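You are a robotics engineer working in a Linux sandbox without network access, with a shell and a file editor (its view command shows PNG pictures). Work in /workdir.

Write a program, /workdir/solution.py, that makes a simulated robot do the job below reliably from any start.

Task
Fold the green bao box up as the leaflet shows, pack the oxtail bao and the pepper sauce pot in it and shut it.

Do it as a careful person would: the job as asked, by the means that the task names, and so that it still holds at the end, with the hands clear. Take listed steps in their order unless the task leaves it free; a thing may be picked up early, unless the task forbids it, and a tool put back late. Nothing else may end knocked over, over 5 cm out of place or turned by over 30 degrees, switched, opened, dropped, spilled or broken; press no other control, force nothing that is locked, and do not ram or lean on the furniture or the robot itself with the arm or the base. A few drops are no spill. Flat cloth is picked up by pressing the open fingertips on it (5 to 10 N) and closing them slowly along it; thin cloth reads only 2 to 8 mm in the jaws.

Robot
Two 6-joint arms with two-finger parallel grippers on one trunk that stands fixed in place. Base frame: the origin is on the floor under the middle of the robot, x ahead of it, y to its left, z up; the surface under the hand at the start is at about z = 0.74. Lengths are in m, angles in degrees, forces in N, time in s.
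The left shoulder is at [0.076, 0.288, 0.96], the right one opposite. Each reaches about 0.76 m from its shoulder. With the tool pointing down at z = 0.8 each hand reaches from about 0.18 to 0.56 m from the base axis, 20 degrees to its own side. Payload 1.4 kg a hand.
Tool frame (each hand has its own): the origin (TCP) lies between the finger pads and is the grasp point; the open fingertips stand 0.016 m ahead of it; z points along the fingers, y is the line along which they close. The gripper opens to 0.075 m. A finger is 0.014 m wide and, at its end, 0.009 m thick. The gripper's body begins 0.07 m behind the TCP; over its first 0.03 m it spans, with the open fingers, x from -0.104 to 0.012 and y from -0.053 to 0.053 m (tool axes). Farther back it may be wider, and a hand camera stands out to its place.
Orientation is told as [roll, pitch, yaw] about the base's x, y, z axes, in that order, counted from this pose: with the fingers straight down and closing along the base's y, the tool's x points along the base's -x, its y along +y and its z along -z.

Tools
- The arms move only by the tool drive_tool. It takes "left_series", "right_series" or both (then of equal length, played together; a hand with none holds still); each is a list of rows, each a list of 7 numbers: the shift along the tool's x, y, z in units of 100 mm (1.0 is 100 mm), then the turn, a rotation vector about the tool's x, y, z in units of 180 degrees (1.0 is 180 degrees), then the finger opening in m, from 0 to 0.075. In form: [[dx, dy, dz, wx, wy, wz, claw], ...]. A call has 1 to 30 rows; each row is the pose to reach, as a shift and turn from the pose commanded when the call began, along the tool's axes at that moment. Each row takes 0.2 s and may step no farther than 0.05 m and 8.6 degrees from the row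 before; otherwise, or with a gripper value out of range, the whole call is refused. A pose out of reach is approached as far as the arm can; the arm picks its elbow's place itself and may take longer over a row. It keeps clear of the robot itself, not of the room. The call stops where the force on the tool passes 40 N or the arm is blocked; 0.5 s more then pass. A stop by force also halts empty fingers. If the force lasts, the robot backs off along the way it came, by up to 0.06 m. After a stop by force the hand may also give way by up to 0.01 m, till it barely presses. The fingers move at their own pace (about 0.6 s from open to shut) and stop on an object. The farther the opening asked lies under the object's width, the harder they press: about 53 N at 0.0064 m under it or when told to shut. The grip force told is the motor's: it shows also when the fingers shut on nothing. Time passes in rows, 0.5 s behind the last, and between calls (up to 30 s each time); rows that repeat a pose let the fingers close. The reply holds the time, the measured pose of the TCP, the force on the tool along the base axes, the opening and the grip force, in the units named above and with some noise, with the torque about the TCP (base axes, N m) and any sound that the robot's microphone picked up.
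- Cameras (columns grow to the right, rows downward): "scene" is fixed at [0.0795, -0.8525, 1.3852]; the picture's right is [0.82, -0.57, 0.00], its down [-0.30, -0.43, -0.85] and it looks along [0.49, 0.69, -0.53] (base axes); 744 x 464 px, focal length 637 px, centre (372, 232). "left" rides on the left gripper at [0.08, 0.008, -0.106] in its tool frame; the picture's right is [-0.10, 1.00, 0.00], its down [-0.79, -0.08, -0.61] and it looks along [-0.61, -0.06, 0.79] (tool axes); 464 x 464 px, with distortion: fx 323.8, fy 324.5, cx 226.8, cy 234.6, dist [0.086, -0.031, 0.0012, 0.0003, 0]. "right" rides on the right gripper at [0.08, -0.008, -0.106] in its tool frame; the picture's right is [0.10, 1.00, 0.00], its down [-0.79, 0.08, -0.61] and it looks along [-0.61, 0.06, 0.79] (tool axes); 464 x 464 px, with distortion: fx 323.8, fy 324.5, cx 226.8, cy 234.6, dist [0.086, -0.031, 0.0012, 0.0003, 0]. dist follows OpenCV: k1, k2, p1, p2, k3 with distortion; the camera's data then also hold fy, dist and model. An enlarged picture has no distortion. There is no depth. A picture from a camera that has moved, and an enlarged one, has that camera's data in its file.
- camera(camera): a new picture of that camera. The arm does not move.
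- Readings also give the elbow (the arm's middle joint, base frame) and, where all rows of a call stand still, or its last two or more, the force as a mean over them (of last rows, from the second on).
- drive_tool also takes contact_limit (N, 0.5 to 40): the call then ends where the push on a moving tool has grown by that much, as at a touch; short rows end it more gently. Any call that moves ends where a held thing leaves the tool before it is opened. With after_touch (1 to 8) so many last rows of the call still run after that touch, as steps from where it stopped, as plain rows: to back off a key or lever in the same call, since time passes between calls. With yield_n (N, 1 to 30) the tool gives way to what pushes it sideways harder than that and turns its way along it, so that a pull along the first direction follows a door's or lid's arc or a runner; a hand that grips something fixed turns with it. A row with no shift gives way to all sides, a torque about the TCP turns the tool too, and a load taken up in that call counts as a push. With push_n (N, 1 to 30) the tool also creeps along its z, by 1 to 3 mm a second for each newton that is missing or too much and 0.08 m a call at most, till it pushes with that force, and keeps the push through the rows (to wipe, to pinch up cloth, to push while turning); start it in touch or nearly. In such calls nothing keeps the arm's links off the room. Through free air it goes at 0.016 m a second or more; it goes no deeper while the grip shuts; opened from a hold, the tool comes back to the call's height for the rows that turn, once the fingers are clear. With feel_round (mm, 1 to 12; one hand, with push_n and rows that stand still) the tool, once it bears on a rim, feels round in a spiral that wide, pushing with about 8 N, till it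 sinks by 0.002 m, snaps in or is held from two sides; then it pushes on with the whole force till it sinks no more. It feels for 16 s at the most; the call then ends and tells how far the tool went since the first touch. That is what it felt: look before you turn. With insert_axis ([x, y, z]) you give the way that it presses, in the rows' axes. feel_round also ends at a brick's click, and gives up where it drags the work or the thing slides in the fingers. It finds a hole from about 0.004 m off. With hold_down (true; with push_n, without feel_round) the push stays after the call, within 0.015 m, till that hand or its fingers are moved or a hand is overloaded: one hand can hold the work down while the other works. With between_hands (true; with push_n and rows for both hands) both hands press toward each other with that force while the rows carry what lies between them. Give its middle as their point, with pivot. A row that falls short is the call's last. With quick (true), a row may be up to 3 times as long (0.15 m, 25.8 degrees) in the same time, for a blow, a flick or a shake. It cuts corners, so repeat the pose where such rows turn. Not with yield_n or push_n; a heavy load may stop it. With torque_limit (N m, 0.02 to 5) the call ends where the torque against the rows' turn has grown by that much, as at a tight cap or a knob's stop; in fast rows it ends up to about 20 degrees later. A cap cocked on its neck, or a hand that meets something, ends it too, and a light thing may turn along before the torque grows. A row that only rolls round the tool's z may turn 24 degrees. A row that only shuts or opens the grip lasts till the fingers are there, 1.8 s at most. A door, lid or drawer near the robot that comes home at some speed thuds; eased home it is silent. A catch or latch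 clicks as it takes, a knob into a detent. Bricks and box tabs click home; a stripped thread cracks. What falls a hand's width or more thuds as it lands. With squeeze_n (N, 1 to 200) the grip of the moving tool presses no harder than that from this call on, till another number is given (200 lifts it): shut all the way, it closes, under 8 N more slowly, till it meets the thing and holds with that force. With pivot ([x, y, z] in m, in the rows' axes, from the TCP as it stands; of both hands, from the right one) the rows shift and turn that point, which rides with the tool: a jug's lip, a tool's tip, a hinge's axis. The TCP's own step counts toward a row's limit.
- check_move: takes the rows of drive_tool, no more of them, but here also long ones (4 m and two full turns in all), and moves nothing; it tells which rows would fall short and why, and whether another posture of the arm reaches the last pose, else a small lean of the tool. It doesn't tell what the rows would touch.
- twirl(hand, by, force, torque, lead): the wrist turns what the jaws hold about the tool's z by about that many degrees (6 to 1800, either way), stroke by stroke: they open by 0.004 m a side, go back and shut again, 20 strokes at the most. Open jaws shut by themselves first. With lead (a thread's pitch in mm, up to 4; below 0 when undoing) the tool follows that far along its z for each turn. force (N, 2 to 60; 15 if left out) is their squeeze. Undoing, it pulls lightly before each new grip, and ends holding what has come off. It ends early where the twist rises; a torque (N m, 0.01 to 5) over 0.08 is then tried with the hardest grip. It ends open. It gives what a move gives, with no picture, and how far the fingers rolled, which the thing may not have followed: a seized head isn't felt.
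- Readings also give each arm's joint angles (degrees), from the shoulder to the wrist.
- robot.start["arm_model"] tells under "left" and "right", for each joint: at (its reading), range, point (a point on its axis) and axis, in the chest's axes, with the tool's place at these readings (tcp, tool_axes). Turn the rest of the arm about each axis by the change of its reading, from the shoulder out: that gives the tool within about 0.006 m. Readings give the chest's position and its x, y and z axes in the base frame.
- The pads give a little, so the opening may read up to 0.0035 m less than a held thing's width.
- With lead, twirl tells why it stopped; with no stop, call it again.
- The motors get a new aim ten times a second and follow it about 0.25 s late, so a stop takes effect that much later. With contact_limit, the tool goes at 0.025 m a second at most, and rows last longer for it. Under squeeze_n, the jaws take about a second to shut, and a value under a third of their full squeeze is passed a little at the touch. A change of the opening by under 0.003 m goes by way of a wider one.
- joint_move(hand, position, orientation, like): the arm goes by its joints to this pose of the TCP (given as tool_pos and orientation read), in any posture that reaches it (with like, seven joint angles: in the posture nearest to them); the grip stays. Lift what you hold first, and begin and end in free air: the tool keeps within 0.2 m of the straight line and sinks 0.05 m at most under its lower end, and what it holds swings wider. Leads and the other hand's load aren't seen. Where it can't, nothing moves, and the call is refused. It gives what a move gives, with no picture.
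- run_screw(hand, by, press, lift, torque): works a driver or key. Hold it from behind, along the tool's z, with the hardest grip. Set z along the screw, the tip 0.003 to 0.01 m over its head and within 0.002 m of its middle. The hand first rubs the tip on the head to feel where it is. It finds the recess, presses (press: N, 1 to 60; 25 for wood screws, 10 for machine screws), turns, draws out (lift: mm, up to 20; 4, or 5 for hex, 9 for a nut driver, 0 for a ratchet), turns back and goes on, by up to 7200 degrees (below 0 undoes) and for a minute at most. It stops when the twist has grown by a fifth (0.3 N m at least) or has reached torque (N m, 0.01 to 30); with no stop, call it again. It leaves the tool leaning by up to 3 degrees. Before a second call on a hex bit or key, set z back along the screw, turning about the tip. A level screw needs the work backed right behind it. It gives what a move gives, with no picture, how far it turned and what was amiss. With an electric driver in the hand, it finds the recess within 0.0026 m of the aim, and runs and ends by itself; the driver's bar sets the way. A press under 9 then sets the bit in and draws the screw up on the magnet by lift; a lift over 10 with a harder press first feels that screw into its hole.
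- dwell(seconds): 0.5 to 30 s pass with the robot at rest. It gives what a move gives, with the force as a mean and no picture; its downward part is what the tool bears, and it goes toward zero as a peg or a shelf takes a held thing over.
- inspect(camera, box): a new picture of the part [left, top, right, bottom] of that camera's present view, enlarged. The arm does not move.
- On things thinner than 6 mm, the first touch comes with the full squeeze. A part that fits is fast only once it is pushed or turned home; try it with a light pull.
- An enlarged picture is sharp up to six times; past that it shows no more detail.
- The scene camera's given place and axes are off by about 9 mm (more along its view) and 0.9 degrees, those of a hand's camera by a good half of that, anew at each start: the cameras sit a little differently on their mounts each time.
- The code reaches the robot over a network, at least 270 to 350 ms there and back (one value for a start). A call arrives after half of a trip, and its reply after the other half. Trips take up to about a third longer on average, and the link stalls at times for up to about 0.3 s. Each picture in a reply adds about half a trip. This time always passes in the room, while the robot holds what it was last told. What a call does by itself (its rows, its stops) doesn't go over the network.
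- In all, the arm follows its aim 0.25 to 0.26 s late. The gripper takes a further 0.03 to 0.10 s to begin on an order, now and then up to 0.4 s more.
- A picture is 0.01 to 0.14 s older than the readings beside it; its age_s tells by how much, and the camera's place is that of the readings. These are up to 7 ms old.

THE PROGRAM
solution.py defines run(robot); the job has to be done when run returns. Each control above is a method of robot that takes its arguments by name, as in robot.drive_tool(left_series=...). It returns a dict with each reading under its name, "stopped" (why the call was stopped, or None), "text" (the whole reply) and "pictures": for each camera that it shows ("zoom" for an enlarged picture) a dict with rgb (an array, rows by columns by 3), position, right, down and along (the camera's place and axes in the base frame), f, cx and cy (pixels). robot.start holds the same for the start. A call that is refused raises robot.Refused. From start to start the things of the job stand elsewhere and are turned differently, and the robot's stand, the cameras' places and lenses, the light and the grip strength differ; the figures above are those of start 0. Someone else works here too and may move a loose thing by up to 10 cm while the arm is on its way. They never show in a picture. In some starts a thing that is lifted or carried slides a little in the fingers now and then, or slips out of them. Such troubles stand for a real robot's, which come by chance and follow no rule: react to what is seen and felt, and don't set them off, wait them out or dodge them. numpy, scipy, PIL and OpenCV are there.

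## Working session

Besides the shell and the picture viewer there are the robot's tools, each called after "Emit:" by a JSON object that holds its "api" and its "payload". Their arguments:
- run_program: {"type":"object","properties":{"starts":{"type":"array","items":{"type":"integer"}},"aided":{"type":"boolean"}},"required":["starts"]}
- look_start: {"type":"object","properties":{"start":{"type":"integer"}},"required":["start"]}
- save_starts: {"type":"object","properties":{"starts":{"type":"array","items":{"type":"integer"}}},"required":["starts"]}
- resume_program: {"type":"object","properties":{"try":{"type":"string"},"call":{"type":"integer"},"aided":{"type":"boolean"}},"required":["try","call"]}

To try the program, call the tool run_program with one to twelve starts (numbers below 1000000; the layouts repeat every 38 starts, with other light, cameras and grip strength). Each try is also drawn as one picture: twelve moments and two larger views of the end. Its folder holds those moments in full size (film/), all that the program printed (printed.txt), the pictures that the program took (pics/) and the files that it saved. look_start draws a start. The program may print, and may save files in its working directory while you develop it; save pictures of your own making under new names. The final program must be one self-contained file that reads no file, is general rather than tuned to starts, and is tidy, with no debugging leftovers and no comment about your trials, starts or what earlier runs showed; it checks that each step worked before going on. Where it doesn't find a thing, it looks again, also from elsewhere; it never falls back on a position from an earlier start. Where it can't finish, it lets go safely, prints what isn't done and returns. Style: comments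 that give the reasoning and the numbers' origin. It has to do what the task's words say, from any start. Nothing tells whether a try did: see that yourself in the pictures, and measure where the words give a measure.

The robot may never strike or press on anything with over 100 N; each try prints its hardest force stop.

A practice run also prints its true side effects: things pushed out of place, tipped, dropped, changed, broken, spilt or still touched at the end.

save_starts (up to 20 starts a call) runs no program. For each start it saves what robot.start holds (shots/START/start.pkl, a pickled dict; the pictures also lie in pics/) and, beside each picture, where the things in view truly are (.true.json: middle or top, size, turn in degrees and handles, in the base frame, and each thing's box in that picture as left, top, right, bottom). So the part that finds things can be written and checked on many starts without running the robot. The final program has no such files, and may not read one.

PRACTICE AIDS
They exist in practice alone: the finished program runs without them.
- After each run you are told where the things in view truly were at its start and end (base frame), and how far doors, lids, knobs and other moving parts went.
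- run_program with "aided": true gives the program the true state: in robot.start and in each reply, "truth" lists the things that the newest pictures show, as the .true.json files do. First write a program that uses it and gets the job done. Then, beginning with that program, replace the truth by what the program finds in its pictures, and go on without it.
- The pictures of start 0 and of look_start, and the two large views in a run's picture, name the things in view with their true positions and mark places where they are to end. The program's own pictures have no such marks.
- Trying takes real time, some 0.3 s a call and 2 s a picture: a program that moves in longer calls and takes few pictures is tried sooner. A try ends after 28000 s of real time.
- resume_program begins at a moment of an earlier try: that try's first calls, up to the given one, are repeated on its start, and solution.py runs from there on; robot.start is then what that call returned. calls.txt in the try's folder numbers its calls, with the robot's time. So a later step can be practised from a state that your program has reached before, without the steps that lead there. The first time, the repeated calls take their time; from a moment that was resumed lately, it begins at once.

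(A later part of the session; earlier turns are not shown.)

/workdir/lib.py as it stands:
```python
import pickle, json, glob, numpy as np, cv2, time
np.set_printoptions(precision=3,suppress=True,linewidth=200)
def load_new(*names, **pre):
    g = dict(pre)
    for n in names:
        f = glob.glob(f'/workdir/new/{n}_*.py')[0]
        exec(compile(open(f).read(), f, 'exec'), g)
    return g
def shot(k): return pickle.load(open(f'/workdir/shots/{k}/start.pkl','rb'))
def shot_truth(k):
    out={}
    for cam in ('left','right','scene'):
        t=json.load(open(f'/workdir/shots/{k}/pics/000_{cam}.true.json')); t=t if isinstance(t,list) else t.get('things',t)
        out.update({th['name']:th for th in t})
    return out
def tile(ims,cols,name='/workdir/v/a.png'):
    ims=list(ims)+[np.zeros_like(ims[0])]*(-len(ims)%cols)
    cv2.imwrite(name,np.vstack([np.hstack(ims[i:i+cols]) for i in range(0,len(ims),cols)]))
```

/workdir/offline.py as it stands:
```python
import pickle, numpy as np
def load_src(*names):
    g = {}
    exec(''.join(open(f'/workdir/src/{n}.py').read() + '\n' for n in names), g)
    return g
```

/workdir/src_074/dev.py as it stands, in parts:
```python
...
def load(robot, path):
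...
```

```bash
cd /workdir; for f in g1 g2 g3 g4 g5 f1 f3 f4; do echo "#### $f"; cat src/$f.py; done; cat body.py build.py; sed -n 60,124p src/model.py
```

```text
#### g1
def drag2(rig, box, goal, N=10):
    spots = {arm: np.array([0.0, arm.sign * 0.19, 0]) for arm in rig.arms.values()}
    def f(arm, B, z, push=(0, 0, 0)):
        p = apply(B, spots[arm] + [0, 0, z])
        return Aim(pose(grasp_axes(arm, 0, -5, 0), p - grasp_axes(arm, 0, -5, 0) @ [0, 0, TIP]), 0.0, push)
    rig.settle({a: [f(a, box, 0.09), f(a, box, 0.012)] for a in spots}, squeeze_n=200)
    rig.move({a: f(a, box, -0.003) for a in spots}, step=0.008)
    rig.move({a: f(a, box, 0.001, (0, 0, -N)) for a in spots}, step=0.01, hold=1); st(rig, 'pressed', *spots)
    way = {a: apply(goal, spots[a]) - apply(box, spots[a]) for a in spots}
    push = {a: np.array([0, 0, -N]) + 0.35 * N * way[a] / max(np.linalg.norm(way[a]), 0.01) for a in spots}
    rig.move({a: [f(a, blend(box, goal, s), 0.001, push[a]) for s in np.linspace(0, 1, 6)] for a in spots}, step=0.01, turn=5, hold=1); st(rig, 'dragged', *spots)
    rig.move({a: [pose(None, (0, 0, z)) @ a.pose for z in (0.0, 0.015, 0.09)] for a in spots}); st(rig, 'up', *spots)

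def run(robot):
    rig, d = load(robot, '031_start0/cal'); Lh, Rh = rig.left, rig.right
    rig.robot.camera(camera='scene'); st(rig, 'begin')
    goal = pose(rz(20), (0.375, 0, TABLE + CARD / 2))
    for _ in range(2):
        d, a = gap(tbox(rig), goal)
        if d < 0.01 and a < 3: break
        drag2(rig, tbox(rig), goal)
    save(rig, 'placed')
    rest(rig, Rh)
    up = hold(rig, Lh, tbox(rig), 0.025, 0.015, 0.045, 22); st(rig, 'held', Lh)
    carry(rig, Rh, tbox(rig), np.array([-0.056, -0.035, 0]), (-1, 0, 0), 0.0663, 75, (90, -10, 0), 5)
    rig.move({Lh: up})
    up = hold(rig, Lh, tbox(rig), 0.0, 0.2, 0.075, 20, 40); st(rig, 'held', Lh)
    keys = [(15, 90, -15, -15), (60, 90, -15, -10), (145, 90, -15, 0)]
    sw = lambda a, b: sweep(rig, Rh, tbox(rig), {}, 'front', (-0.056 - 0.052, -0.04), a, b, keys)
    rig.move({Rh: sw(20, 145)}, hold=1); st(rig, 'over', Rh); zoom(rig, 'over')
    rig.robot.dwell(seconds=5)
    rig.move({Rh: sw(145, 55)}, hold=1); st(rig, 'back', Rh)
    rig.move({Rh: touch(tbox(rig), Rh, [-0.12, -0.06, 0.12], [0, 0, -1], (60, -15, 0)), Lh: up})
    rest(rig, Lh, Rh)
    zoom(rig, 'front'); save(rig, 'front')
#### g2
@guarded
def run(robot):
    rig, d = load(robot, '051_start0/ears'); Lh, Rh = rig.left, rig.right
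    see(rig, True); quiet(True); HIDE.extend(['wing'])
    P = d['up'][0]['target']; Q = pose(None, (0.03, 0, 0)) @ P
    rig.move({Rh: [Aim(P, 0.0, -UP * 1), Aim(Q, 0.0, (2, 0, -1)), Aim(Q, 0.0)]}, step=0.01, hold=1); see(rig); st(rig, 'moved', Rh)
    Q2 = about(apply(rig.box, [-0.056, 0, 0]), np.radians([0, 9, 0])) @ Q
    rig.move({Rh: Aim(Q2, 0.0, -UP * 8, (0, 0, 0))}, hold=2); see(rig); st(rig, 'erect', Rh); rig.move({Rh: Aim(Q2, 0.0)}); Q = Q2
    rig.move({Rh: [Aim(Q, 0.035)] * 3 + [Aim(pose(None, -Q[:3, 2] * 0.09) @ Q), beside(rig, Rh)]})
    see(rig, True); stand_on_ears(rig, Rh); see(rig, True)
    raise_side(rig, Lh); lock_ears(rig, Rh, Lh); see(rig, True); roll_side(rig, Lh); quiet(False)
    stand_on_ears(rig, Lh, there=True); leave_wall(rig, Rh); see(rig, True); st(rig, 'one side'); save(rig, 'one'); HIDE.append('left')
    raise_side(rig, Rh); lock_ears(rig, Lh, Rh); see(rig, True); roll_side(rig, Rh)
    leave_wall(rig, Rh); leave_wall(rig, Lh); see(rig, True); HIDE.clear(); st(rig, 'both'); zoom(rig, 'both', 0.08, 0.35); save(rig, 'both')
#### g3
def hook2(rig, arm, hinge, out, length, top, angles, N, down, land, pull):
    out, box = np.array(out, float), rig.box
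    def f(a, r=length, z=0.0, push=0, down=0):
        along = out * np.cos(np.radians(a)) + UP * np.sin(np.radians(a))
        return touch(box, arm, hinge + along * r + UP * z, -out - UP, angles, -unit(along + out) * push - UP * down)
    A = f(0); o = []
    def rec(): o.append('%.1f,%.1f F%d,%d' % (*(apply(inv(box) @ arm.pose, A.at) * 1000)[[0, 2]], *np.round(box[:3, :3].T @ arm.force)[[0, 2]]))
    clear = length + land
    try:
        rig.settle({arm: [f(0, clear, 0.03), f(0, clear, 0.007)]}, squeeze_n=200); rec()
        rig.move({arm: [f(0, clear, -0.001), f(0, clear, -0.001, 0, down)]}, step=0.005, hold=1); rec()
        if pull: rig.move({arm: f(0, length, -0.001, -pull, down)}, step=0.008, hold=2); rec()
        rig.move({arm: f(0, length, -0.001, N + 2, down)}, step=0.008, hold=1); rec()
        rig.move({arm: [f(a, push=N) for a in steps(0, top)[1:]]}, hold=1); rec()
    finally: L(N, down, land, pull, ' | '.join(o), 'angle', rig.robot.known['front wall']['now'])
    rig.move({arm: [f(top, length + 0.015), f(top, length + 0.025, 0.01)]}, hold=1)

@guarded
def run(robot):
    rig, d = load(robot, '041_start0/walls'); Lh, Rh = rig.left, rig.right
    see(rig, True)
    H = lambda: hold(rig, Lh, -0.010, 0.03, 0.045, 20, (90, -38, -4), high=0.13)
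    H(); st(rig, 'held', Lh)
    rig.move({Rh: touch(rig.box, Rh, [-0.125, -0.12, 0.08], -UP, (90, -25, 0))})
    for k in range(3):
        for N, down, land, pull in ((6, 4, -0.005, 2.5), (6, 6, -0.005, 3.5), (6, 4, 0.002, 0), (6, 3, 0.003, 0)):
            see(rig, 'front wall' not in truth(rig.robot.last))
            try: hook2(rig, Rh, np.array([-0.056, -0.04, 0]), (-1, 0, 0), 0.0663, 9, (90, -22, 6), N, down, land, pull)
            except Failure: rig.move({Rh: pose(None, UP * 0.03) @ Rh.pose}); H()
        st(rig, 'round')
#### g4
@guarded
def run(robot):
    rig, d = load(robot, '069_start0/packed'); Lh, Rh = rig.left, rig.right
    see(rig, True); st(rig, 'start'); HIDE.extend(['ear', 'outer', 'inner', 'top'])
    if min(rig.folds['left outer'], rig.folds['right outer']) < 85: return
    rig.folds.update(back=84, front=84)
    pinch_tuck(rig, Rh, 0, 3)
    rig.move({Rh: [on_tuck(rig, Rh, l, t, slant=3) for l, t in ((0, 25), (0, 50), (-1, 70), (-2, 85), (-3, 98), (-3, 98), (-1, 70), (0, 46))]}, step=0.012, hold=1); st(rig, 'tuck', Rh)
    see(rig); fold_wing(rig, Lh, 165)
    pinch_tuck(rig, Lh, 44, 15); leave_tuck(rig, Rh, 0, 44, 3); see(rig, True)
    fold_wing(rig, Rh, 165); leave_tuck(rig, Lh, 0, 44, 15); rig.move({Lh: beside(rig, Lh), Rh: beside(rig, Rh)})
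    see(rig, True); st(rig, 'ready'); save(rig, 'ready')
    shut_lid(rig, Rh, Lh); zoom(rig, 'end', 0.05, 0.25); L(rig.robot.spent)
#### g5
@guarded
def run(robot):
    rig, d = load(robot, '051_start0/ears'); Lh, Rh = rig.left, rig.right
    see(rig, True); quiet(True); HIDE.extend(['wing'])
    P = d['up'][0]['target']; Q = pose(None, (0.03, 0, 0)) @ P
    rig.move({Rh: [Aim(P, 0.0, -UP * 1), Aim(Q, 0.0, (2, 0, -1)), Aim(Q, 0.0)]}, step=0.01, hold=1); see(rig); st(rig, 'moved', Rh)
    Q2 = about(apply(rig.box, [-0.056, 0, 0]), np.radians([0, 9, 0])) @ Q
    rig.move({Rh: Aim(Q2, 0.0, -UP * 8, (0, 0, 0))}, hold=2); see(rig); st(rig, 'erect', Rh); rig.move({Rh: Aim(Q2, 0.0)}); Q = Q2
    rig.move({Rh: [Aim(Q, 0.035)] * 3 + [Aim(pose(None, -Q[:3, 2] * 0.09) @ Q), beside(rig, Rh)]})
    see(rig, True); stand_on_ears(rig, Rh); see(rig, True)
    raise_side(rig, Lh); lock_ears(rig, Rh, Lh); see(rig, True); roll_side(rig, Lh); 
    stand_on_ears(rig, Lh, there=True); leave_wall(rig, Rh); see(rig, True); st(rig, 'one side'); save(rig, 'one'); 
    raise_side(rig, Rh); lock_ears(rig, Lh, Rh); see(rig, True); roll_side(rig, Rh)
    leave_wall(rig, Rh); leave_wall(rig, Lh); see(rig, True); quiet(False); save(rig, 'both')
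    see(rig, True); st(rig, 'start'); HIDE.extend(['ear', 'outer', 'inner', 'top'])
    if min(rig.folds['left outer'], rig.folds['right outer']) < 85: return
    rig.folds.update(back=84, front=84)
    pack(rig, Lh, apply(rig.gauge, [0.418, 0.5, 0.76]), 50, (0.010, 0.026), 0.053)
    pack(rig, Rh, apply(rig.gauge, [0.362, -0.425, 0.76]), 45, (0.0, -0.043), 0.050)
    see(rig, True); zoom(rig, 'packed', 0.06, 0.3); save(rig, 'packed')
    pinch_tuck(rig, Rh, 0, 3)
    for l, t in ((-4, 50), (-8, 90), (-12, 116), (0, 50)):
        rig.move({Rh: on_tuck(rig, Rh, l, t, slant=3)}, step=0.012, hold=3); B = rig.box; F = dict(rig.folds); see(rig, True); st(rig, 'tuck %d' % t, Rh); rig.box = B; rig.folds = F
    see(rig); fold_wing(rig, Lh)
    pinch_tuck(rig, Lh, 50, 15); leave_tuck(rig, Rh, 0, 50, 3); see(rig, True)
    fold_wing(rig, Rh); leave_tuck(rig, Lh, 0, 50, 15); rig.move({Lh: beside(rig, Lh), Rh: beside(rig, Rh)})
    see(rig, True); st(rig, 'ready'); zoom(rig, 'ready', 0.08, 0.35); save(rig, 'ready')
    shut_lid(rig, Rh); zoom(rig, 'end', 0.05, 0.25); L(rig.robot.spent)
#### f1
def run(robot):
    rig = Rig(Spy(robot)); Lh, Rh = rig.left, rig.right; rig.gauge = np.eye(4)
    v = View(robot.start['pictures']['scene']); rig.scene = (v, v.told); t0 = truth(robot.start)
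    box = survey(rig, true_box(robot.start))
    rest(rig, Lh, Rh)
    rig.robot.camera(camera='scene'); rig.gauge = box @ inv(true_box(rig.robot.last)); t0.update(truth(rig.robot.last))
    b, p = t0['oxtail bao'], t0['pepper sauce pot']
    shift(rig, Lh, apply(rig.gauge, b['centre']), (b['yaw'] + 90) % 180 - 90, (0.42, 0.50), 0.008)
    shift(rig, Rh, apply(rig.gauge, p['centre']), 0, (0.36, -0.43), 0.008)
    rest(rig, Lh, Rh)
    goal = pose(rz(20), (0.375, 0, box[2, 3]))
    for _ in range(3):
        d, a = gap(tbox(rig), goal)
        if d < 0.01 and a < 3: break
        drag(rig, Rh, tbox(rig), goal)
    box = survey(rig, tbox(rig))
    rest(rig, Lh, Rh)
    rig.robot.camera(camera='scene'); rig.gauge = box @ inv(true_box(rig.robot.last)); L(rig.gauge)
    st(rig, 'ready', Lh, Rh)
    save(rig, 'cal')
#### f3
def run(robot):
    rig, d = load(robot, '023_start0/cal'); Lh, Rh = rig.left, rig.right
    rig.robot.camera(camera='scene'); st(rig, 'begin')
    up = hold(rig, Lh, tbox(rig), 0.025, 0.015, 0.045, 22); st(rig, 'held', Lh)
    carry(rig, Rh, tbox(rig), np.array([-0.056, -0.028, 0]), (-1, 0, 0), 0.0663, 75, (90, -10, 0), 5)
    rig.move({Lh: up})
    up = hold(rig, Lh, tbox(rig), 0.0, 0.2, 0.075, 20, 40); st(rig, 'held', Lh)
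    keys = [(15, 90, -15, -15), (60, 90, -15, -10), (145, 90, -15, 0)]
    sw = lambda a, b: sweep(rig, Rh, tbox(rig), {}, 'front', (-0.056 - 0.052, -0.04), a, b, keys)
    rig.move({Rh: sw(20, 145)}, hold=1); st(rig, 'over', Rh)
    rig.robot.dwell(seconds=5)
    rig.move({Rh: sw(145, 55)}, hold=1); st(rig, 'back', Rh)
    rig.move({Rh: touch(tbox(rig), Rh, [-0.12, -0.06, 0.12], [0, 0, -1], (60, -15, 0))})
    rig.move({Rh: touch(tbox(rig), Rh, [0.05, -0.17, 0.12], [0, 0, -1], (0, -10, 0))})
    save(rig, 'front')
    carry(rig, Rh, tbox(rig), np.array([0.18, -0.0825, 0]), (0, -1, 0), 0.0583, 45, (0, -12, 0), 3)
    save(rig, 'wing')
    box = tbox(rig); T = lambda x, y, z, *a: touch(box, Rh, [x, y, z], [0, 1, 0], a)
    rig.settle({Rh: T(0.18, -0.15, 0.010, 0, -5, 30)}); st(rig, 'before', Rh)
    rig.move({Rh: [T(0.18, -0.128, 0.011, 0, -5, 35), T(0.178, -0.114, 0.018, 0, -5, 62)]}, step=0.01); st(rig, 'under', Rh)
    keys = [(12, 0.115, -0.088, 0, -5, 65), (25, 0.105, -0.075, 0, -5, 65), (45, 0.095, -0.072, 0, 0, 65), (65, 0.085, -0.072, 5, 10, 65),
            (90, 0.075, -0.072, 10, 15, 60), (110, 0.058, -0.072, 15, 10, 55), (145, 0.052, -0.072, 25, -20, 45)]
    def at(a):
        r, y, *ang = keyed(keys, a); fr = panel_frames({'back': a})['back']
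        return touch(box, Rh, apply(fr, [0.056 + r, y, -0.0008]), fr[:3, 2], ang)
    sw = lambda a, b: [at(x) for x in np.linspace(a, b, int(abs(a - b) / 8) + 2)]
    for a, b in ((12, 13), (13, 30), (30, 60), (60, 95), (95, 120), (120, 145)):
        rig.move({Rh: sw(a, b)}, step=0.015, hold=1); st(rig, 'back %d' % b, Rh)
        if b in (60, 145): zoom(rig, 'back')
    rig.robot.dwell(seconds=5)
    rig.move({Rh: sw(145, 62)}, hold=1); st(rig, 'back', Rh); zoom(rig, 'end')
    save(rig, 'back')
#### f4
def probe(rig, arm, Ts):
    rows = []
    for T in Ts:
        D = inv(arm.command) @ T; rows.append(np.r_[D[:3, 3] * 10, rotvec(D[:3, :3]) / np.pi, 0.0].tolist())
    return rig.robot.check_move(**{arm.side + '_series': rows})
def run(robot):
    rig, d = load(robot, '023_start0/cal'); Lh, Rh = rig.left, rig.right
    rig.robot.camera(camera='scene'); st(rig, 'begin')
    box = tbox(rig); f = lambda z, N=0: touch(box, Lh, [0.025, 0.015, z], [0, 0, -1], (90, -38, 0), (0, 0, -N), 0.045)
    rig.settle({Lh: [f(0.1), f(0.012)]}); L(Lh.trim)
    for z, N in ((-0.003, 0), (0.001, 22), (0.001, 0), (0.012, 0), (0.1, 0)):
        rig.move({Lh: f(z, N)}, step=0.01, hold=1); st(rig, 'h %g %g' % (z, N), Lh)
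    box = tbox(rig); f = lambda z, N=0: touch(box, Lh, [0.0, 0.2, z], [0, 0, -1], (90, -40, 0), (0, 0, -N), 0.075)
    rig.settle({Lh: [f(0.1), f(0.012)]}); L(Lh.trim); st(rig, 'above', Lh)
    for z, N in ((-0.003, 0), (0.001, 10), (0.001, 20), (0.001, 0), (0.012, 0), (0.1, 0)):
        rig.move({Lh: f(z, N)}, step=0.01, hold=1); st(rig, 'h %g %g' % (z, N), Lh)
    out = []
    for ang in ((90, -10, 0), (90, -25, 0), (90, -15, -15), (90, -15, -35), (90, -40, -30), (0, -40, 0), (0, -40, 30), (0, -70, 0), (90, -15, -70)):
        for y in (0.0, -0.06, -0.12):
            z = 0.745 if max(-ang[1], -ang[2]) < 60 else 0.85
            xs = np.arange(0.44, 0.149, -0.01)
            Ts = [hand([x, y, z], *ang) for x in xs]
            r = probe(rig, Rh, Ts); txt = r['text']
            if not out: L(txt)
            out.append((ang, y, z, xs, txt))
    pickle.dump(out, open('probe.pkl', 'wb'))
"""offline collision model + drawing"""
from offline import *
globals().update(load_src('base','model','vision0','arm','calib','fold'))
from scipy.spatial import ConvexHull
np.set_printoptions(precision=3,suppress=True,linewidth=200)
START = pickle.load(open('/workdir/shots/0/start.pkl','rb'))
ARMS = {s: Arm(START, s) for s in SIDES}
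def boxv(x0,x1,y0,y1,z0,z1): return np.array([[x,y,z] for x in (x0,x1) for y in (y0,y1) for z in (z0,z1)])
def cyl(a,b,r,n=10):
    a,b=np.array(a,float),np.array(b,float); d=unit(b-a); u=unit(np.cross(d,[.3,.5,.8])); v=np.cross(d,u)
    t=np.arange(n)*2*np.pi/n; c=r*(np.outer(np.cos(t),u)+np.outer(np.sin(t),v))
    return np.r_[a+c,b+c]
def hand_parts(side,w):
    P={}
    for s in (1,-1):
        P['finger%+d'%s]=np.array([[x,s*(w/2+y),0.016] for x in (-.007,.007) for y in (0,.009)]+[[x,s*(w/2+y),-0.058] for x in (-.074,.007) for y in (0,.022)])
    h=max(0.042,w/2+0.022)
    P['body']=boxv(-.100,.012,-h,h,-.09,-.058)
    P['motor']=cyl((-.044,0,-.09),(-.044,0,-.2),.031)
    cy=0.008 if side=='left' else -0.008
    P['camera']=boxv(.066,.102,cy-.014,cy+.014,-.128,-.092)
    P['stalk']=cyl((-.02,0,-.12),(.08,cy,-.112),.006,4)
    return P
def arm_parts(arm,q):
    T,p,ax=arm.forward(q); P={}
    c=apply(T,[-.044,0,0]); z=T[:3,2]; foot=c+z*((p[4]-c)@z); out=unit(p[4]-foot)
    P['j6']=cyl(foot+out*.03,foot+out*.088,.031)
    P['j5']=cyl(p[3]-ax[3]*.037,p[3]+ax[3]*.037,.033)
    P['link']=cyl(p[3],foot+out*.04,.028)
    f=unit(p[3]-p[2]); up=np.cross(f,ax[2]); up*=np.sign(up@(p[2]-p[1]))
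    P['fore']=cyl(p[2]+up*.05+f*.02,p[3],.036)
    P['elbow']=cyl(p[2]-ax[2]*.045,p[2]+ax[2]*.045,.04)
    P['upper']=cyl(p[1],p[2],.036)
    return P
def all_parts(side,T,w,q=None):
    a=ARMS[side]; q=a.inverse(T,a.zero) if q is None else q
    P={n:apply(T,v) for n,v in hand_parts(side,w).items()}; P.update(arm_parts(a,q)); return P
def draw_parts(im,P,proj,col):
    for v in P.values():
        cv2.polylines(im,[cv2.convexHull(np.round(proj(v)).astype(np.int32))],True,col,1,cv2.LINE_AA)
if __name__=='__main__':
    ims=[]
    for k in (0,12,3):
        st=pickle.load(open(f'shots/{k}/start.pkl','rb')); v=View(st['pictures']['scene']); im=cv2.resize(v.rgb[...,::-1],None,fx=2,fy=2,interpolation=cv2.INTER_CUBIC)
        im=np.clip(255*(im/255.)**.6,0,255).astype(np.uint8)
        for s in SIDES:
            a=Arm(st,s); P={n:apply(a.read,x) for n,x in hand_parts(s,a.width).items()}; P.update(arm_parts(a,a.q))
            draw_parts(im,P,lambda X:v.pixels(apply(inv(v.told),X))*2+.5,(0,0,255) if s=='right' else (255,0,0))
        ims.append(im[:620,:900] if k!=3 else im[300:920,300:1200])
    cv2.imwrite('v/a.png',np.hstack(ims[::2]))
import sys
src=''.join(open(f'/workdir/src/{n}.py').read()+'\n\n' for n in sys.argv[1:])
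open('/workdir/solution.py','w').write(src.rstrip()+'\n')
compile(src,'solution.py','exec')
    for i, name in enumerate(NAMES):
        outline = PANELS[name][3]
        turn = np.sign(cv2.contourArea(outline.astype(np.float32), True))
        for a, b in zip(outline, np.roll(outline, -1, 0)):
            length = np.linalg.norm(b - a)
            n = int(round(length / step))
            for k in range(n):
                index.append(i)
                points.append(np.r_[a + (b - a) * (k + 0.5) / n, 0])
                normals.append(np.array([b[1] - a[1], a[0] - b[0], 0]) * turn / length)
    return np.array(index), np.array(points), np.array(normals)


RIM_PANEL, RIM_POINT, RIM_NORMAL = rim_samples()


def first_hit(frames, eye, P):
    """Along the rays from eye through P: share of the way to the first panel, and its number."""
    nearest, which = np.full(len(P), np.inf), np.full(len(P), -1)
    for i, name in enumerate(NAMES):
        back = inv(frames[name])
        e, Q = apply(back, eye), apply(back, P)
        t = e[2] / np.where(np.abs(e[2] - Q[:, 2]) < 1e-9, 1e-9, e[2] - Q[:, 2])
        hit = (t > 0) & (t < nearest) & inside(PANELS[name][3], (e + t[:, None] * (Q - e))[:, :2])
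        nearest[hit], which[hit] = t[hit], i
    return nearest, which


class View:
    """A picture with its camera's data. Pixel centres lie at whole numbers."""

    def __init__(self, picture):
        self.rgb = np.ascontiguousarray(picture["rgb"])
        R = Rotation.from_matrix(np.array([picture[k] for k in ("right", "down", "along")]).T)
        self.told = pose(R.as_matrix(), picture["position"])
        self.f = np.array([picture["f"], picture.get("fy", picture["f"])])
        self.centre = np.array([picture["cx"], picture["cy"]]) - 0.5
        self.dist = np.array(picture.get("dist", np.zeros(5)), float)
        image = self.rgb.astype(np.float32)
        self.light = image.mean(2)
        self.green = image[..., 1] - 0.5 * (image[..., 0] + image[..., 2])
        self.blocked = np.zeros(self.light.shape, np.float32)

    def pixels(self, P):
        """Pixels of points in the camera's axes."""
        z = np.maximum(P[..., 2], 1e-3)
        x, y = np.clip(P[..., 0] / z, -1.2, 1.2), np.clip(P[..., 1] / z, -1.2, 1.2)
        k1, k2, p1, p2, k3 = self.dist
        r2 = x * x + y * y
        k = 1 + r2 * (k1 + r2 * (k2 + r2 * k3))
        return np.stack([x * k + 2 * p1 * x * y + p2 * (r2 + 2 * x * x),
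                         y * k + p1 * (r2 + 2 * y * y) + 2 * p2 * x * y], -1) * self.f + self.centre

    def rays(self, uv):
        """Directions, in the camera's axes and with z = 1, that these pixels look along."""
        uv = np.asarray(uv, float)
        P = np.concatenate([(uv - self.centre) / self.f, np.ones(uv.shape[:-1] + (1,))], -1)
        for _ in range(6 if self.dist.any() else 0):
            P[..., :2] += (uv - self.pixels(P)) / self.f
        return P

    def sample(self, image, uv, outside=np.nan):
        uv = uv.astype(np.float32)
        return cv2.remap(image, uv[..., 0], uv[..., 1], cv2.INTER_LINEAR,
                         borderMode=cv2.BORDER_CONSTANT, borderValue=outside)
```

```bash
cd /workdir; cat dry.py dry1.py clear.py show.sh offline.py; cat /tmp/t.py | head -60; ls runs | tail -20; ls runs/051_start0 runs/051_start0/pics | head -60; cat runs/048_start0/../051_start0/calls.txt | head -20
```

```text
"""A stand-in robot that follows its commands exactly and reports joint margins and the trunk."""
import sys, pickle, numpy as np
from scipy.spatial.transform import Rotation
class Dry:
    class Refused(Exception): pass
    def __init__(self, G, start, warn=4):
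        self.G = G; self.start = start; self.n = 0; self.time = 0.0; self.warn = warn; self.hook = None
        self.arms = {s: G['Arm'](start, s) for s in ('left', 'right')}
        self.T = {s: a.read for s, a in self.arms.items()}; self.q = {s: a.inverse(a.read, a.q) for s, a in self.arms.items()}; self.w = {s: 0.075 for s in self.arms}
    def reply(self):
        r = {'stopped': None, 'time': self.time, 'text': ''}
        for s in self.arms:
            R = self.T[s][:3, :3] @ self.G['DOWN']; q = np.zeros(7); q[self.arms[s].used] = np.degrees(self.q[s])
            r.update({s + '_tool_pos': self.T[s][:3, 3].tolist(), s + '_orientation': Rotation.from_matrix(R).as_euler('xyz', degrees=True).tolist(), s + '_joint angles': q.tolist(), s + '_grip_width': self.w[s], s + '_force': [0, 0, 0], s + '_finger_force': 0, s + '_wrist_torque': [0, 0, 0]})
        return r
    def where(self):
        f = sys._getframe(); out = []
        while f:
            if f.f_code.co_filename != __file__ and f.f_code.co_name not in ('play', 'move', 'settle', 'call', '<module>', 'run'): out.append('%s:%d' % (f.f_code.co_name, f.f_lineno))
            f = f.f_back
        return ' < '.join(out[:3])
    def drive_tool(self, **kw):
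        G = self.G; self.n += 1; rows = 0; T0 = dict(self.T); low = {}
        rows = max(len(kw.get(s + '_series', [])) for s in self.arms)
        for k in range(rows):
            for s, a in self.arms.items():
                if s + '_series' not in kw: continue
                row = np.array(kw[s + '_series'][k]); T = T0[s] @ G['pose'](G['rot'](row[3:6] * np.pi), row[:3] / 10)
                d, t = G['gap'](T, self.T[s]); assert d <= 0.0501 and t <= 8.61, (d, t)
                q = a.inverse(T, self.q[s]); m = np.degrees(np.minimum(q - a.limits[:, 0], a.limits[:, 1] - q)); ok = G['gap'](a.forward(q)[0], T)[0] < 1e-3
                low[s] = min(low.get(s, (999,)), (m.min() if ok else -99, m.argmin() + 1, k))
                self.T[s], self.q[s], self.w[s] = T, q, row[6]
            if self.hook: self.hook(self)
        for s, (m, j, k) in low.items():
            if m < self.warn: print('#%d %s margin %.0f joint %d row %d/%d  %s' % (self.n, s, m, j, k + 1, rows, self.where()))
        self.time += rows * 0.2 + 0.9
        return self.reply()
    def dwell(self, seconds): self.n += 1; self.time += seconds + 0.4; return self.reply()
from clear import *
from dry import Dry
G=load_src('base','model','vision0','arm','calib','fold','move','walls','ears','sides','lid')
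for n in ('st','L','zoom','save','see'): G[n]=lambda *a,**k: None
globals().update(G)
def fresh(x,y,h):
    rig=Rig(Dry(G,START)); rig.box=boxat(x,y,h); rig.folds={'back':84,'front':84}
    rig.move({a:beside(rig,a) for a in rig.arms.values()}); return rig,rig.left,rig.right
for p in ((0.41,0,0),(0.44,0.03,0)):
    print(p); rig,Lh,Rh=fresh(*p)
    pinch_tuck(rig, Rh, 0, 3)
    for l, t in ((-4, 50), (-8, 90), (-12, 116), (0, 50)): rig.move({Rh: on_tuck(rig, Rh, l, t, slant=3)})
    fold_wing(rig, Lh)
    pinch_tuck(rig, Lh, 50, 15); leave_tuck(rig, Rh, 0, 50, 3)
    fold_wing(rig, Rh); leave_tuck(rig, Lh, 0, 50, 15); rig.move({Lh: beside(rig, Lh), Rh: beside(rig, Rh)})
    rig.folds["lid"]=50; shut_lid(rig,Rh,Lh); print(rig.robot.time)
"""offline clearance of hand/arm against the card, table and other arm"""
from body import *
def panel_points(step=0.005):
    out={}
    for i,n in enumerate(NAMES):
        o=PANELS[n][3]; lo,hi=o.min(0),o.max(0)
        g=np.array([[x,y] for x in np.arange(lo[0]+step/2,hi[0],step*1.6) for y in np.arange(lo[1]+step/2,hi[1],step*1.6)]).reshape(-1,2)
        g=g[inside(o,g)] if len(g) else g
        out[n]=np.r_[np.c_[g,np.zeros(len(g))],RIM_POINT[RIM_PANEL==i],np.c_[o,np.zeros(len(o))]]
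    return out
PP=panel_points()
def card_points(folds,box=np.eye(4)):
    fr=panel_frames(folds); P=[apply(box@fr[n],PP[n]) for n in NAMES]
    return np.vstack(P), np.concatenate([[i]*len(p) for i,p in enumerate(P)])
_H={}
def hulls(side,w,cut=0.015):
    key=(side,round(w,4),cut)
    if key not in _H:
        P=hand_parts(side,w)
        for k in ('finger+1','finger-1'):
            v=P[k].copy(); t=cut/0.074
            v[:4]=v[:4]+(v[4:]-v[:4])*t; P['tip'+k[-2:]]=np.r_[P[k][:4],v[:4]]; P[k]=v
        _H[key]={n:(np.unique(np.round(ConvexHull(v).equations,6),axis=0),v) for n,v in P.items()}
    return _H[key]
def sd(eq,Q): return (Q@eq[:,:3].T+eq[:,3]).max(1)
def clearance(side,T,w,pts,arm=True,q=None):
    """part -> (mm, what). T in base frame; pts=(points,labels) in base frame"""
    P,lab=pts; Q=apply(inv(T),P); out={}
    for n,(eq,v) in hulls(side,w).items():
        d=sd(eq,Q); k=d.argmin(); z=apply(T,v)[:,2].min()-TABLE
        out[n]=(d[k]*1000-.8,NAMES[lab[k]]) if d[k]<z else (z*1000,'table')
    if arm:
        a=ARMS[side]; q=a.inverse(T,a.zero) if q is None else q
        for n,v in arm_parts(a,q).items():
            if n in('elbow','upper'): continue
            d=sd(ConvexHull(v).equations,P); k=d.argmin(); z=v[:,2].min()-TABLE
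            out[n]=(d[k]*1000-.8,NAMES[lab[k]]) if d[k]<z else (z*1000,'table')
    return out
def worst(c,names=None):
    n=min((k for k in c if (k in names if names else not k.startswith(('tip','finger')))),key=lambda k:c[k][0]); return '%s-%s %.0f'%(n,c[n][1],c[n][0])
def report(side,T,w,folds,box,tag=''):
    c=clearance(side,T,w,card_points(folds,box))
    print(tag,'| m %.0f |'%ARMS[side].margin(T),worst(c,('tip+1','tip-1')),'|',worst(c,('finger+1','finger-1')),'|',worst(c))
def dense(v,n=3):
    h=ConvexHull(v); out=[v]
    for s in h.simplices:
        for a,b in ((0,1),(1,2),(0,2)): out.append(v[s[a]]+np.linspace(0,1,n+2)[1:-1,None]*(v[s[b]]-v[s[a]]))
    return np.vstack(out)
def between(Tl,wl,Tr,wr):
    A=all_parts('left',Tl,wl); B=all_parts('right',Tr,wr); best=(1,'')
    EA={n:ConvexHull(v).equations for n,v in A.items()}; EB={n:ConvexHull(v).equations for n,v in B.items()}
    DA={n:dense(v) for n,v in A.items()}; DB={n:dense(v) for n,v in B.items()}
    for a in A:
        for b in B:
            d=min(sd(EA[a],DB[b]).min(),sd(EB[b],DA[a]).min())
            if d<best[0]: best=(d,a+'-'+b)
    return '%s %.0f'%(best[1],best[0]*1000)
def boxat(x=0.35,y=0,h=0): return pose(rz(h),(x,y,TABLE+CARD/2))
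def sketch(items,folds,box,size=420,span=0.56):
    """three orthographic views; items=[(side,T,w)]"""
    ims=[]; fr=panel_frames(folds); c=box[:3,3]
    for R,o in ((np.array([[0,-1,0],[-1,0,0]]),[0.03,0,0]),(np.array([[0,-1,0],[0,0,-1]]),[0,0,0.2]),(np.array([[1,0,0],[0,0,-1]]),[0,0,0.2])):
        im=np.full((size,size,3),255,np.uint8); pr=lambda X:(X-c-o)@R.T*size/span+size/2
        for n in NAMES:
            cv2.polylines(im,[np.round(pr(apply(box@fr[n],np.c_[PANELS[n][3],np.zeros(len(PANELS[n][3]))]))).astype(np.int32)],True,(0,140,0),1,cv2.LINE_AA)
        for s,T,w in items: draw_parts(im,{k:v for k,v in all_parts(s,T,w).items() if k not in('elbow','upper','fore')},pr,(0,0,220) if s=='right' else (220,0,0))
        ims.append(im)
    return np.hstack(ims)
#!/bin/bash
# show.sh cols height : log of the last run, and its snapshots tiled into v/a.png
cd /workdir; R=$(ls -d runs/*|tail -1); echo $R; cut -c1-230 $R/log.txt $R/printed.txt
rm -f v/a.png; if ls $R/s_* >/dev/null 2>&1; then python3 tile.py ${1:-3} ${2:-330} $R/s_*; fi
import pickle, numpy as np
def load_src(*names):
    g = {}
    exec(''.join(open(f'/workdir/src/{n}.py').read() + '\n' for n in names), g)
    return g
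import sys; sys.path.insert(0,'/workdir')
from lib import *
globals().update(load_new('a','b','c'))
V={}; ims=[]
for k in (0,1,2,3,4,5,6,9,10,11,13,17,39,40):
    s=shot(k); t=shot_truth(k); p=s['pictures']['scene']; v=View(p,told_camera(p))
    b=t['green bao box']; B=lying(*b['centre'][:2],b['yaw']+90)
    box,sc=find_blank(v,range(-180,180,4)); v.camera=B@inv(box)@v.camera; n=fit_camera(v,B,12)
    o=t['oxtail bao']; V[k]=(p,v.camera,o)
    g=np.stack(np.meshgrid(np.arange(-60,60,.5),np.arange(-60,60,.5),[37.],indexing='ij'),-1)[:,:,0]/1000
    im=sample(v.rgb,v.pixels(apply(pose(rz(o['yaw']),o['centre'][:2]+[TABLE]),g))).astype(np.uint8)[...,::-1].copy()
    c=im[110:130,110:130].mean((0,1)); e=np.median(np.r_[im[:5].reshape(-1,3),im[-5:].reshape(-1,3)],0); print(k,c[::-1],e[::-1],np.log((c+15)/(e+15))[::-1])
    cv2.ellipse(im,(120,120),(48,78),0,0,360,(0,0,255),1); cv2.putText(im,str(k),(3,14),0,.5,(0,255,255)); ims.append(im)
tile(ims,7); pickle.dump(V,open('/tmp/V.pkl','wb'))
060_start0
061_start0
062_start0
063_start0
064_start0
065_start0
066_start0
067_start0
068_start0
068_start1
068_start2
068_start3
068_start4
068_start5
069_start0
070_start0
071_start0
072_start0
073_start0
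074_start0
runs/051_start0:
calls.txt
ears.pkl
film
film.png
log.txt
pics
printed.txt
s_251_roll.png
s_255_roll.png
s_258_side.png
solution.py
walls.pkl

runs/051_start0/pics:
215_scene.json
215_scene.png
216_scene.json
216_scene.png
230_scene.json
230_scene.png
302_zoom.json
302_zoom.png
306_zoom.json
306_zoom.png
310_zoom.json
310_zoom.png
1 1.9 s drive_tool
2 3.5 s drive_tool
3 3.9 s camera
4 6.8 s drive_tool
5 7.0 s camera
6 9.9 s drive_tool
7 10.2 s camera
8 13.2 s drive_tool
9 13.4 s camera
10 16.5 s drive_tool
11 16.8 s camera
12 19.6 s drive_tool
13 19.8 s camera
14 23.0 s drive_tool
15 23.4 s camera
16 26.3 s drive_tool
17 26.5 s camera
18 29.4 s drive_tool
19 31.9 s drive_tool
20 32.1 s camera
```

```bash
cd /workdir; cat shots/0/pics/000_scene.true.json | python3 -c "
import json,sys
t=json.load(sys.stdin); t=t if isinstance(t,list) else t.get('things',t)
for x in t: print(x)
"; cat shots/0/pics/000_scene.json; cat shots/0/pics/000_left.json; ls runs/074_start0 runs/074_start0/pics | head -80
```

```text
{'name': 'green bao box', 'centre': [0.37, -0.074, 0.741], 'size': [0.181, 0.112, 0.002], 'yaw': -84.0, 'tilt': 0, 'foot_top_z': [0.74, 0.742], 'box': [173, 264, 293, 346]}
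{'name': 'oxtail bao', 'centre': [0.436, 0.278, 0.761], 'size': [0.081, 0.053, 0.042], 'yaw': 51.0, 'tilt': 0, 'foot_top_z': [0.74, 0.782], 'box': [166, 181, 199, 212]}
{'name': 'green bao box inside', 'top': [0.374, -0.074, 0.742], 'size': [0.142, 0.086], 'yaw': -84.0}
{'name': 'pepper sauce pot', 'centre': [0.504, -0.331, 0.756], 'size': [0.05, 0.05, 0.033], 'yaw': -177.0, 'tilt': 0, 'foot_top_z': [0.74, 0.773], 'box': [378, 327, 413, 364]}
{'name': 'green bao box left wall top', 'centre': [0.354, 0.085, 0.741], 'moves': 'turns', 'axis': [0.99, 0.1, 0.0], 'pivot': [0.354, 0.083, 0.741], 'now': 0.0, 'shut_open': [90.0, 0.0], 'box': [153, 248, 209, 273]}
{'name': 'green bao box left outer wall', 'centre': [0.358, 0.049, 0.741], 'moves': 'turns', 'axis': [0.99, 0.1, 0.0], 'pivot': [0.361, 0.016, 0.741], 'now': -0.0, 'shut_open': [90.0, 0.0], 'box': [153, 248, 230, 291]}
{'name': 'green bao box left inner wall', 'centre': [0.351, 0.12, 0.741], 'handles': [[0.348, 0.145, 0.741]], 'moves': 'turns', 'axis': [0.99, 0.1, 0.0], 'pivot': [0.354, 0.087, 0.741], 'now': 0.0, 'shut_open': [90.0, 0.0], 'box': [138, 234, 208, 271]}
{'name': 'green bao box left front ear', 'centre': [0.272, 0.029, 0.741], 'handles': [[0.273, 0.049, 0.741]], 'moves': 'turns', 'axis': [0.99, 0.1, 0.0], 'pivot': [0.272, 0.004, 0.741], 'now': -0.0, 'shut_open': [90.0, 0.0], 'box': [129, 279, 171, 308]}
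{'name': 'green bao box left back ear', 'centre': [0.446, 0.047, 0.741], 'handles': [[0.441, 0.066, 0.741]], 'moves': 'turns', 'axis': [0.99, 0.1, 0.0], 'pivot': [0.451, 0.023, 0.741], 'now': 0.0, 'shut_open': [90.0, 0.0], 'box': [218, 242, 262, 264]}
{'name': 'green bao box right wall top', 'centre': [0.387, -0.234, 0.741], 'moves': 'turns', 'axis': [-0.99, -0.1, 0.0], 'pivot': [0.386, -0.231, 0.741], 'now': 0.0, 'shut_open': [90.0, 0.0], 'box': [259, 334, 320, 370]}
{'name': 'green bao box right inner wall', 'centre': [0.39, -0.269, 0.741], 'handles': [[0.393, -0.294, 0.741]], 'moves': 'turns', 'axis': [-0.99, -0.1, 0.0], 'pivot': [0.387, -0.236, 0.741], 'now': 0.0, 'shut_open': [90.0, 0.0], 'box': [260, 336, 347, 396]}
{'name': 'green bao box right outer wall', 'centre': [0.383, -0.198, 0.741], 'moves': 'turns', 'axis': [-0.99, -0.1, 0.0], 'pivot': [0.38, -0.165, 0.741], 'now': -0.0, 'shut_open': [90.0, 0.0], 'box': [232, 313, 320, 371]}
{'name': 'green bao box right front ear', 'centre': [0.294, -0.196, 0.741], 'handles': [[0.3, -0.215, 0.741]], 'moves': 'turns', 'axis': [-0.99, -0.1, 0.0], 'pivot': [0.29, -0.171, 0.741], 'now': -0.0, 'shut_open': [90.0, 0.0], 'box': [191, 346, 247, 381]}
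{'name': 'green bao box front wall', 'centre': [0.282, -0.083, 0.741], 'moves': 'turns', 'axis': [-0.1, 0.99, 0.0], 'pivot': [0.315, -0.08, 0.741], 'now': 0.0, 'shut_open': [90.0, 0.0], 'box': [134, 291, 230, 367]}
{'name': 'green bao box right back ear', 'centre': [0.469, -0.178, 0.741], 'handles': [[0.467, -0.198, 0.741]], 'moves': 'turns', 'axis': [-0.99, -0.1, 0.0], 'pivot': [0.469, -0.153, 0.741], 'now': 0.0, 'shut_open': [90.0, 0.0], 'box': [293, 294, 337, 327]}
{'name': 'green bao box back wall', 'centre': [0.46, -0.065, 0.741], 'moves': 'turns', 'axis': [0.1, -0.99, 0.0], 'pivot': [0.426, -0.069, 0.741], 'now': -0.0, 'shut_open': [90.0, 0.0], 'box': [232, 250, 325, 312]}
{"position": [0.0795, -0.8525, 1.3852], "right": [0.8187, -0.5742, 0.0], "down": [-0.305, -0.4348, -0.8473], "along": [0.4865, 0.6937, -0.5311], "f": 637.4, "cx": 372.0, "cy": 232.0, "age_s": 0.022}{"position": [0.2473, 0.0804, 1.0571], "right": [0.1003, 0.9949, 0.0024], "down": [0.7833, -0.0804, 0.6164], "along": [0.6135, -0.06, -0.7874], "f": 323.8, "cx": 226.8, "cy": 234.6, "fy": 324.5, "dist": [0.086, -0.031, 0.0012, 0.0003, 0], "model": "radial", "age_s": 0.047}runs/074_start0:
calls.txt
film
film.png
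log.txt
pics
printed.txt
ready.pkl
s_360_in.png
s_365_down.png
s_371_end.png
solution.py

runs/074_start0/pics:
376_zoom.json
376_zoom.png
377_scene.json
377_scene.png
385_scene.json
385_scene.png
387_scene.json
387_scene.png
393_scene.json
393_scene.png
397_scene.json
397_scene.png
399_scene.json
399_scene.png
403_scene.json
403_scene.png
406_scene.json
406_scene.png
408_scene.json
408_scene.png
410_scene.json
410_scene.png
412_scene.json
412_scene.png
414_scene.json
414_scene.png
416_scene.json
416_scene.png
418_scene.json
418_scene.png
420_scene.json
420_scene.png
421_zoom.json
421_zoom.png
423_scene.json
423_scene.png
425_scene.json
425_scene.png
426_zoom.json
426_zoom.png
428_scene.json
428_scene.png
431_scene.json
431_scene.png
432_zoom.json
432_zoom.png
```

```bash
cd /workdir; cat tables.py layouts.py | head -70; cat > /tmp/t.py <<'E'
import sys; sys.path.insert(0,'/workdir')
from lib import *
for k in list(range(20))+[38,39,40,41]:
    s=shot(k); t=shot_truth(k); p=s['pictures']['scene']; b=t['green bao box']
    print(k,np.round(p['position'],2),round(p['f']),'box',b['centre'][:2],b['yaw']+90,'bao',t.get('oxtail bao',{}).get('centre'),t.get('oxtail bao',{}).get('yaw'),'pot',t.get('pepper sauce pot',{}).get('centre'),[n for n in t if 'bao' not in n and 'pot' not in n])
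E
python3 /tmp/t.py; cat runs/068_start1/log.txt | head -30
```

```text
from body import *
W=[]
for k in range(20):
    st=pickle.load(open(f'shots/{k}/start.pkl','rb')); v=View(st['pictures']['scene'])
    x,y=np.meshgrid(np.linspace(0.85,0.05,240),np.linspace(0.55,-0.55,330),indexing='ij')
    im=v.sample(v.rgb,v.pixels(apply(inv(v.told),np.stack([x,y,0*x+TABLE],-1))),0)[...,::-1].copy()
    B=pose(rz(20),(0.375,0.0,0))
    for n in NAMES:
        P=apply(B,np.c_[PANELS[n][3],np.zeros(len(PANELS[n][3]))]); cv2.polylines(im,[np.round(np.c_[(0.55-P[:,1])*300,(0.85-P[:,0])*300]).astype(np.int32)],True,(0,0,255),1)
    cv2.putText(im,str(k),(5,20),0,0.7,(0,255,255),2); W.append(im)
cv2.imwrite('v/a.png',np.vstack([np.hstack(W[i:i+5]) for i in range(0,20,5)]))
from offline import *
import json,glob
globals().update(load_src('base','model'))
W=np.full((4*330,5*400,3),255,np.uint8)
for k in range(20):
    th={}
    for f in glob.glob(f'shots/{k}/pics/*.true.json'):
        for t in json.load(open(f))['things']: th[t['name']]=t
    im=np.full((330,400,3),255,np.uint8)
    px=lambda P:np.round(np.c_[200-np.atleast_2d(P)[:,1]*360,340-np.atleast_2d(P)[:,0]*360]).astype(np.int32)
    b=th.get('green bao box')
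    if b:
        B=pose(rz(b['yaw']+90),b['centre'])
        for n in NAMES: cv2.polylines(im,[px(apply(B,np.c_[PANELS[n][3],np.zeros(len(PANELS[n][3]))]))],True,(0,140,0))
    B=pose(None,(0.35,0,0))
    for n in NAMES: cv2.polylines(im,[px(apply(B,np.c_[PANELS[n][3],np.zeros(len(PANELS[n][3]))]))],True,(220,200,200))
    for n,t in th.items():
        if 'box' in n or 'centre' not in t: continue
        s=t.get('size',[.02,.02]); c=np.array([[1,1,0],[1,-1,0],[-1,-1,0],[-1,1,0]])*np.r_[s[0],s[1],0]/2
        cv2.polylines(im,[px(apply(pose(rz(t.get('yaw',0)),t['centre']),c))],True,(0,0,220),2)
    cv2.putText(im,str(k),(5,20),0,0.7,(0,0,0)); cv2.rectangle(im,(0,0),(399,329),(0,0,0))
    W[k//5*330:k//5*330+330,k%5*400:k%5*400+400]=im
cv2.imwrite('v/a.png',W)
0 [ 0.08 -0.85  1.39] 637 box [0.37, -0.074] 6.0 bao [0.436, 0.278, 0.761] 51.0 pot [0.504, -0.331, 0.756] []
1 [0.05 0.39 2.14] 637 box [0.349, 0.079] 0.0 bao [0.521, 0.306, 0.761] -117.0 pot [0.292, -0.232, 0.756] []
2 [0.03 0.01 1.82] 637 box [0.45, 0.201] -3.0 bao [0.306, 0.426, 0.761] -159.0 pot [0.203, -0.131, 0.756] []
3 [ 0.25 -0.27  1.82] 637 box [0.442, 0.118] -51.0 bao [0.327, 0.333, 0.761] 0.0 pot [0.503, -0.383, 0.756] ['square curry jar']
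4 [ 0.1  -0.07  1.83] 544 box [0.426, -0.018] -6.0 bao [0.406, 0.343, 0.761] -74.0 pot [0.55, -0.415, 0.756] ['square allspice jar']
5 [ 0.21 -0.02  1.87] 621 box [0.39, 0.144] 8.0 bao [0.566, 0.375, 0.761] -70.0 pot [0.378, -0.193, 0.756] []
6 [ 0.1  -0.19  1.84] 536 box [0.362, 0.111] -20.0 bao [0.299, 0.465, 0.761] 6.0 pot [0.505, -0.122, 0.756] []
7 [ 0.2  -0.32  1.82] 637 box [0.461, 0.032] 40.0 bao [0.371, 0.298, 0.761] -170.0 pot [0.402, -0.215, 0.756] ['square allspice jar']
8 [ 0.25 -0.18  1.86] 575 box [0.428, -0.002] -58.0 bao [0.485, 0.289, 0.761] -54.0 pot [0.416, -0.32, 0.756] []
9 [ 0.09 -0.02  1.85] 637 box [0.392, 0.109] -11.0 bao [0.52, 0.366, 0.761] -9.0 pot [0.51, -0.288, 0.756] []
10 [ 0.16 -0.33  1.84] 497 box [0.436, -0.034] 12.0 bao [0.483, 0.356, 0.761] -5.0 pot [0.341, -0.236, 0.756] []
11 [ 0.24 -0.65  1.66] 575 box [0.453, -0.028] 11.0 bao [0.588, 0.203, 0.761] 63.0 pot [0.563, -0.352, 0.756] ['square allspice jar']
12 [ 0.07 -1.1   1.59] 637 box [0.316, 0.012] 12.0 bao [0.438, 0.339, 0.761] -153.0 pot [0.258, -0.293, 0.756] []
13 [ 0.26 -0.    1.87] 568 box [0.428, -0.012] -31.0 bao [0.597, 0.315, 0.761] 38.0 pot [0.429, -0.342, 0.756] []
14 [ 0.21 -0.04  1.85] 603 box [0.396, 0.047] 24.0 bao [0.46, 0.339, 0.761] 97.0 pot [0.551, -0.406, 0.756] []
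15 [ 0.03 -0.14  1.81] 637 box [0.378, 0.09] -4.0 bao [0.308, 0.349, 0.761] 149.0 pot [0.505, -0.253, 0.756] ['square curry jar']
16 [ 0.23 -0.76  1.5 ] 588 box [0.45, 0.075] 32.0 bao [0.39, 0.332, 0.761] 7.0 pot [0.415, -0.225, 0.756] []
17 [0.15 0.26 1.85] 581 box [0.394, -0.063] -32.0 bao [0.534, 0.359, 0.761] 162.0 pot [0.417, -0.415, 0.756] []
18 [ 0.23 -0.    1.83] 494 box [0.389, 0.067] 40.0 bao [0.488, 0.475, 0.761] -33.0 pot [0.501, -0.204, 0.756] []
19 [ 0.19 -0.1   1.84] 637 box [0.42, 0.044] -2.0 bao [0.358, 0.377, 0.761] -159.0 pot [0.558, -0.153, 0.756] ['square curry jar', 'square allspice jar']
38 [ 0.2  -0.11  1.85] 596 box [0.37, -0.074] 6.0 bao [0.436, 0.278, 0.761] 51.0 pot [0.504, -0.331, 0.756] []
39 [-0.04  0.08  2.19] 637 box [0.349, 0.08] 0.0 bao [0.521, 0.307, 0.761] -117.0 pot [0.292, -0.232, 0.756] []
40 [-0.03 -0.05  1.79] 510 box [0.45, 0.201] -3.0 bao [0.306, 0.426, 0.761] -159.0 pot [0.203, -0.131, 0.756] []
41 [ 0.26 -0.09  1.85] 637 box [0.442, 0.118] -51.0 bao [0.327, 0.333, 0.761] 0.0 pot [0.503, -0.383, 0.756] ['square curry jar']
[6845.0, 16.3, 7.3, 1.8, 1.5]
```

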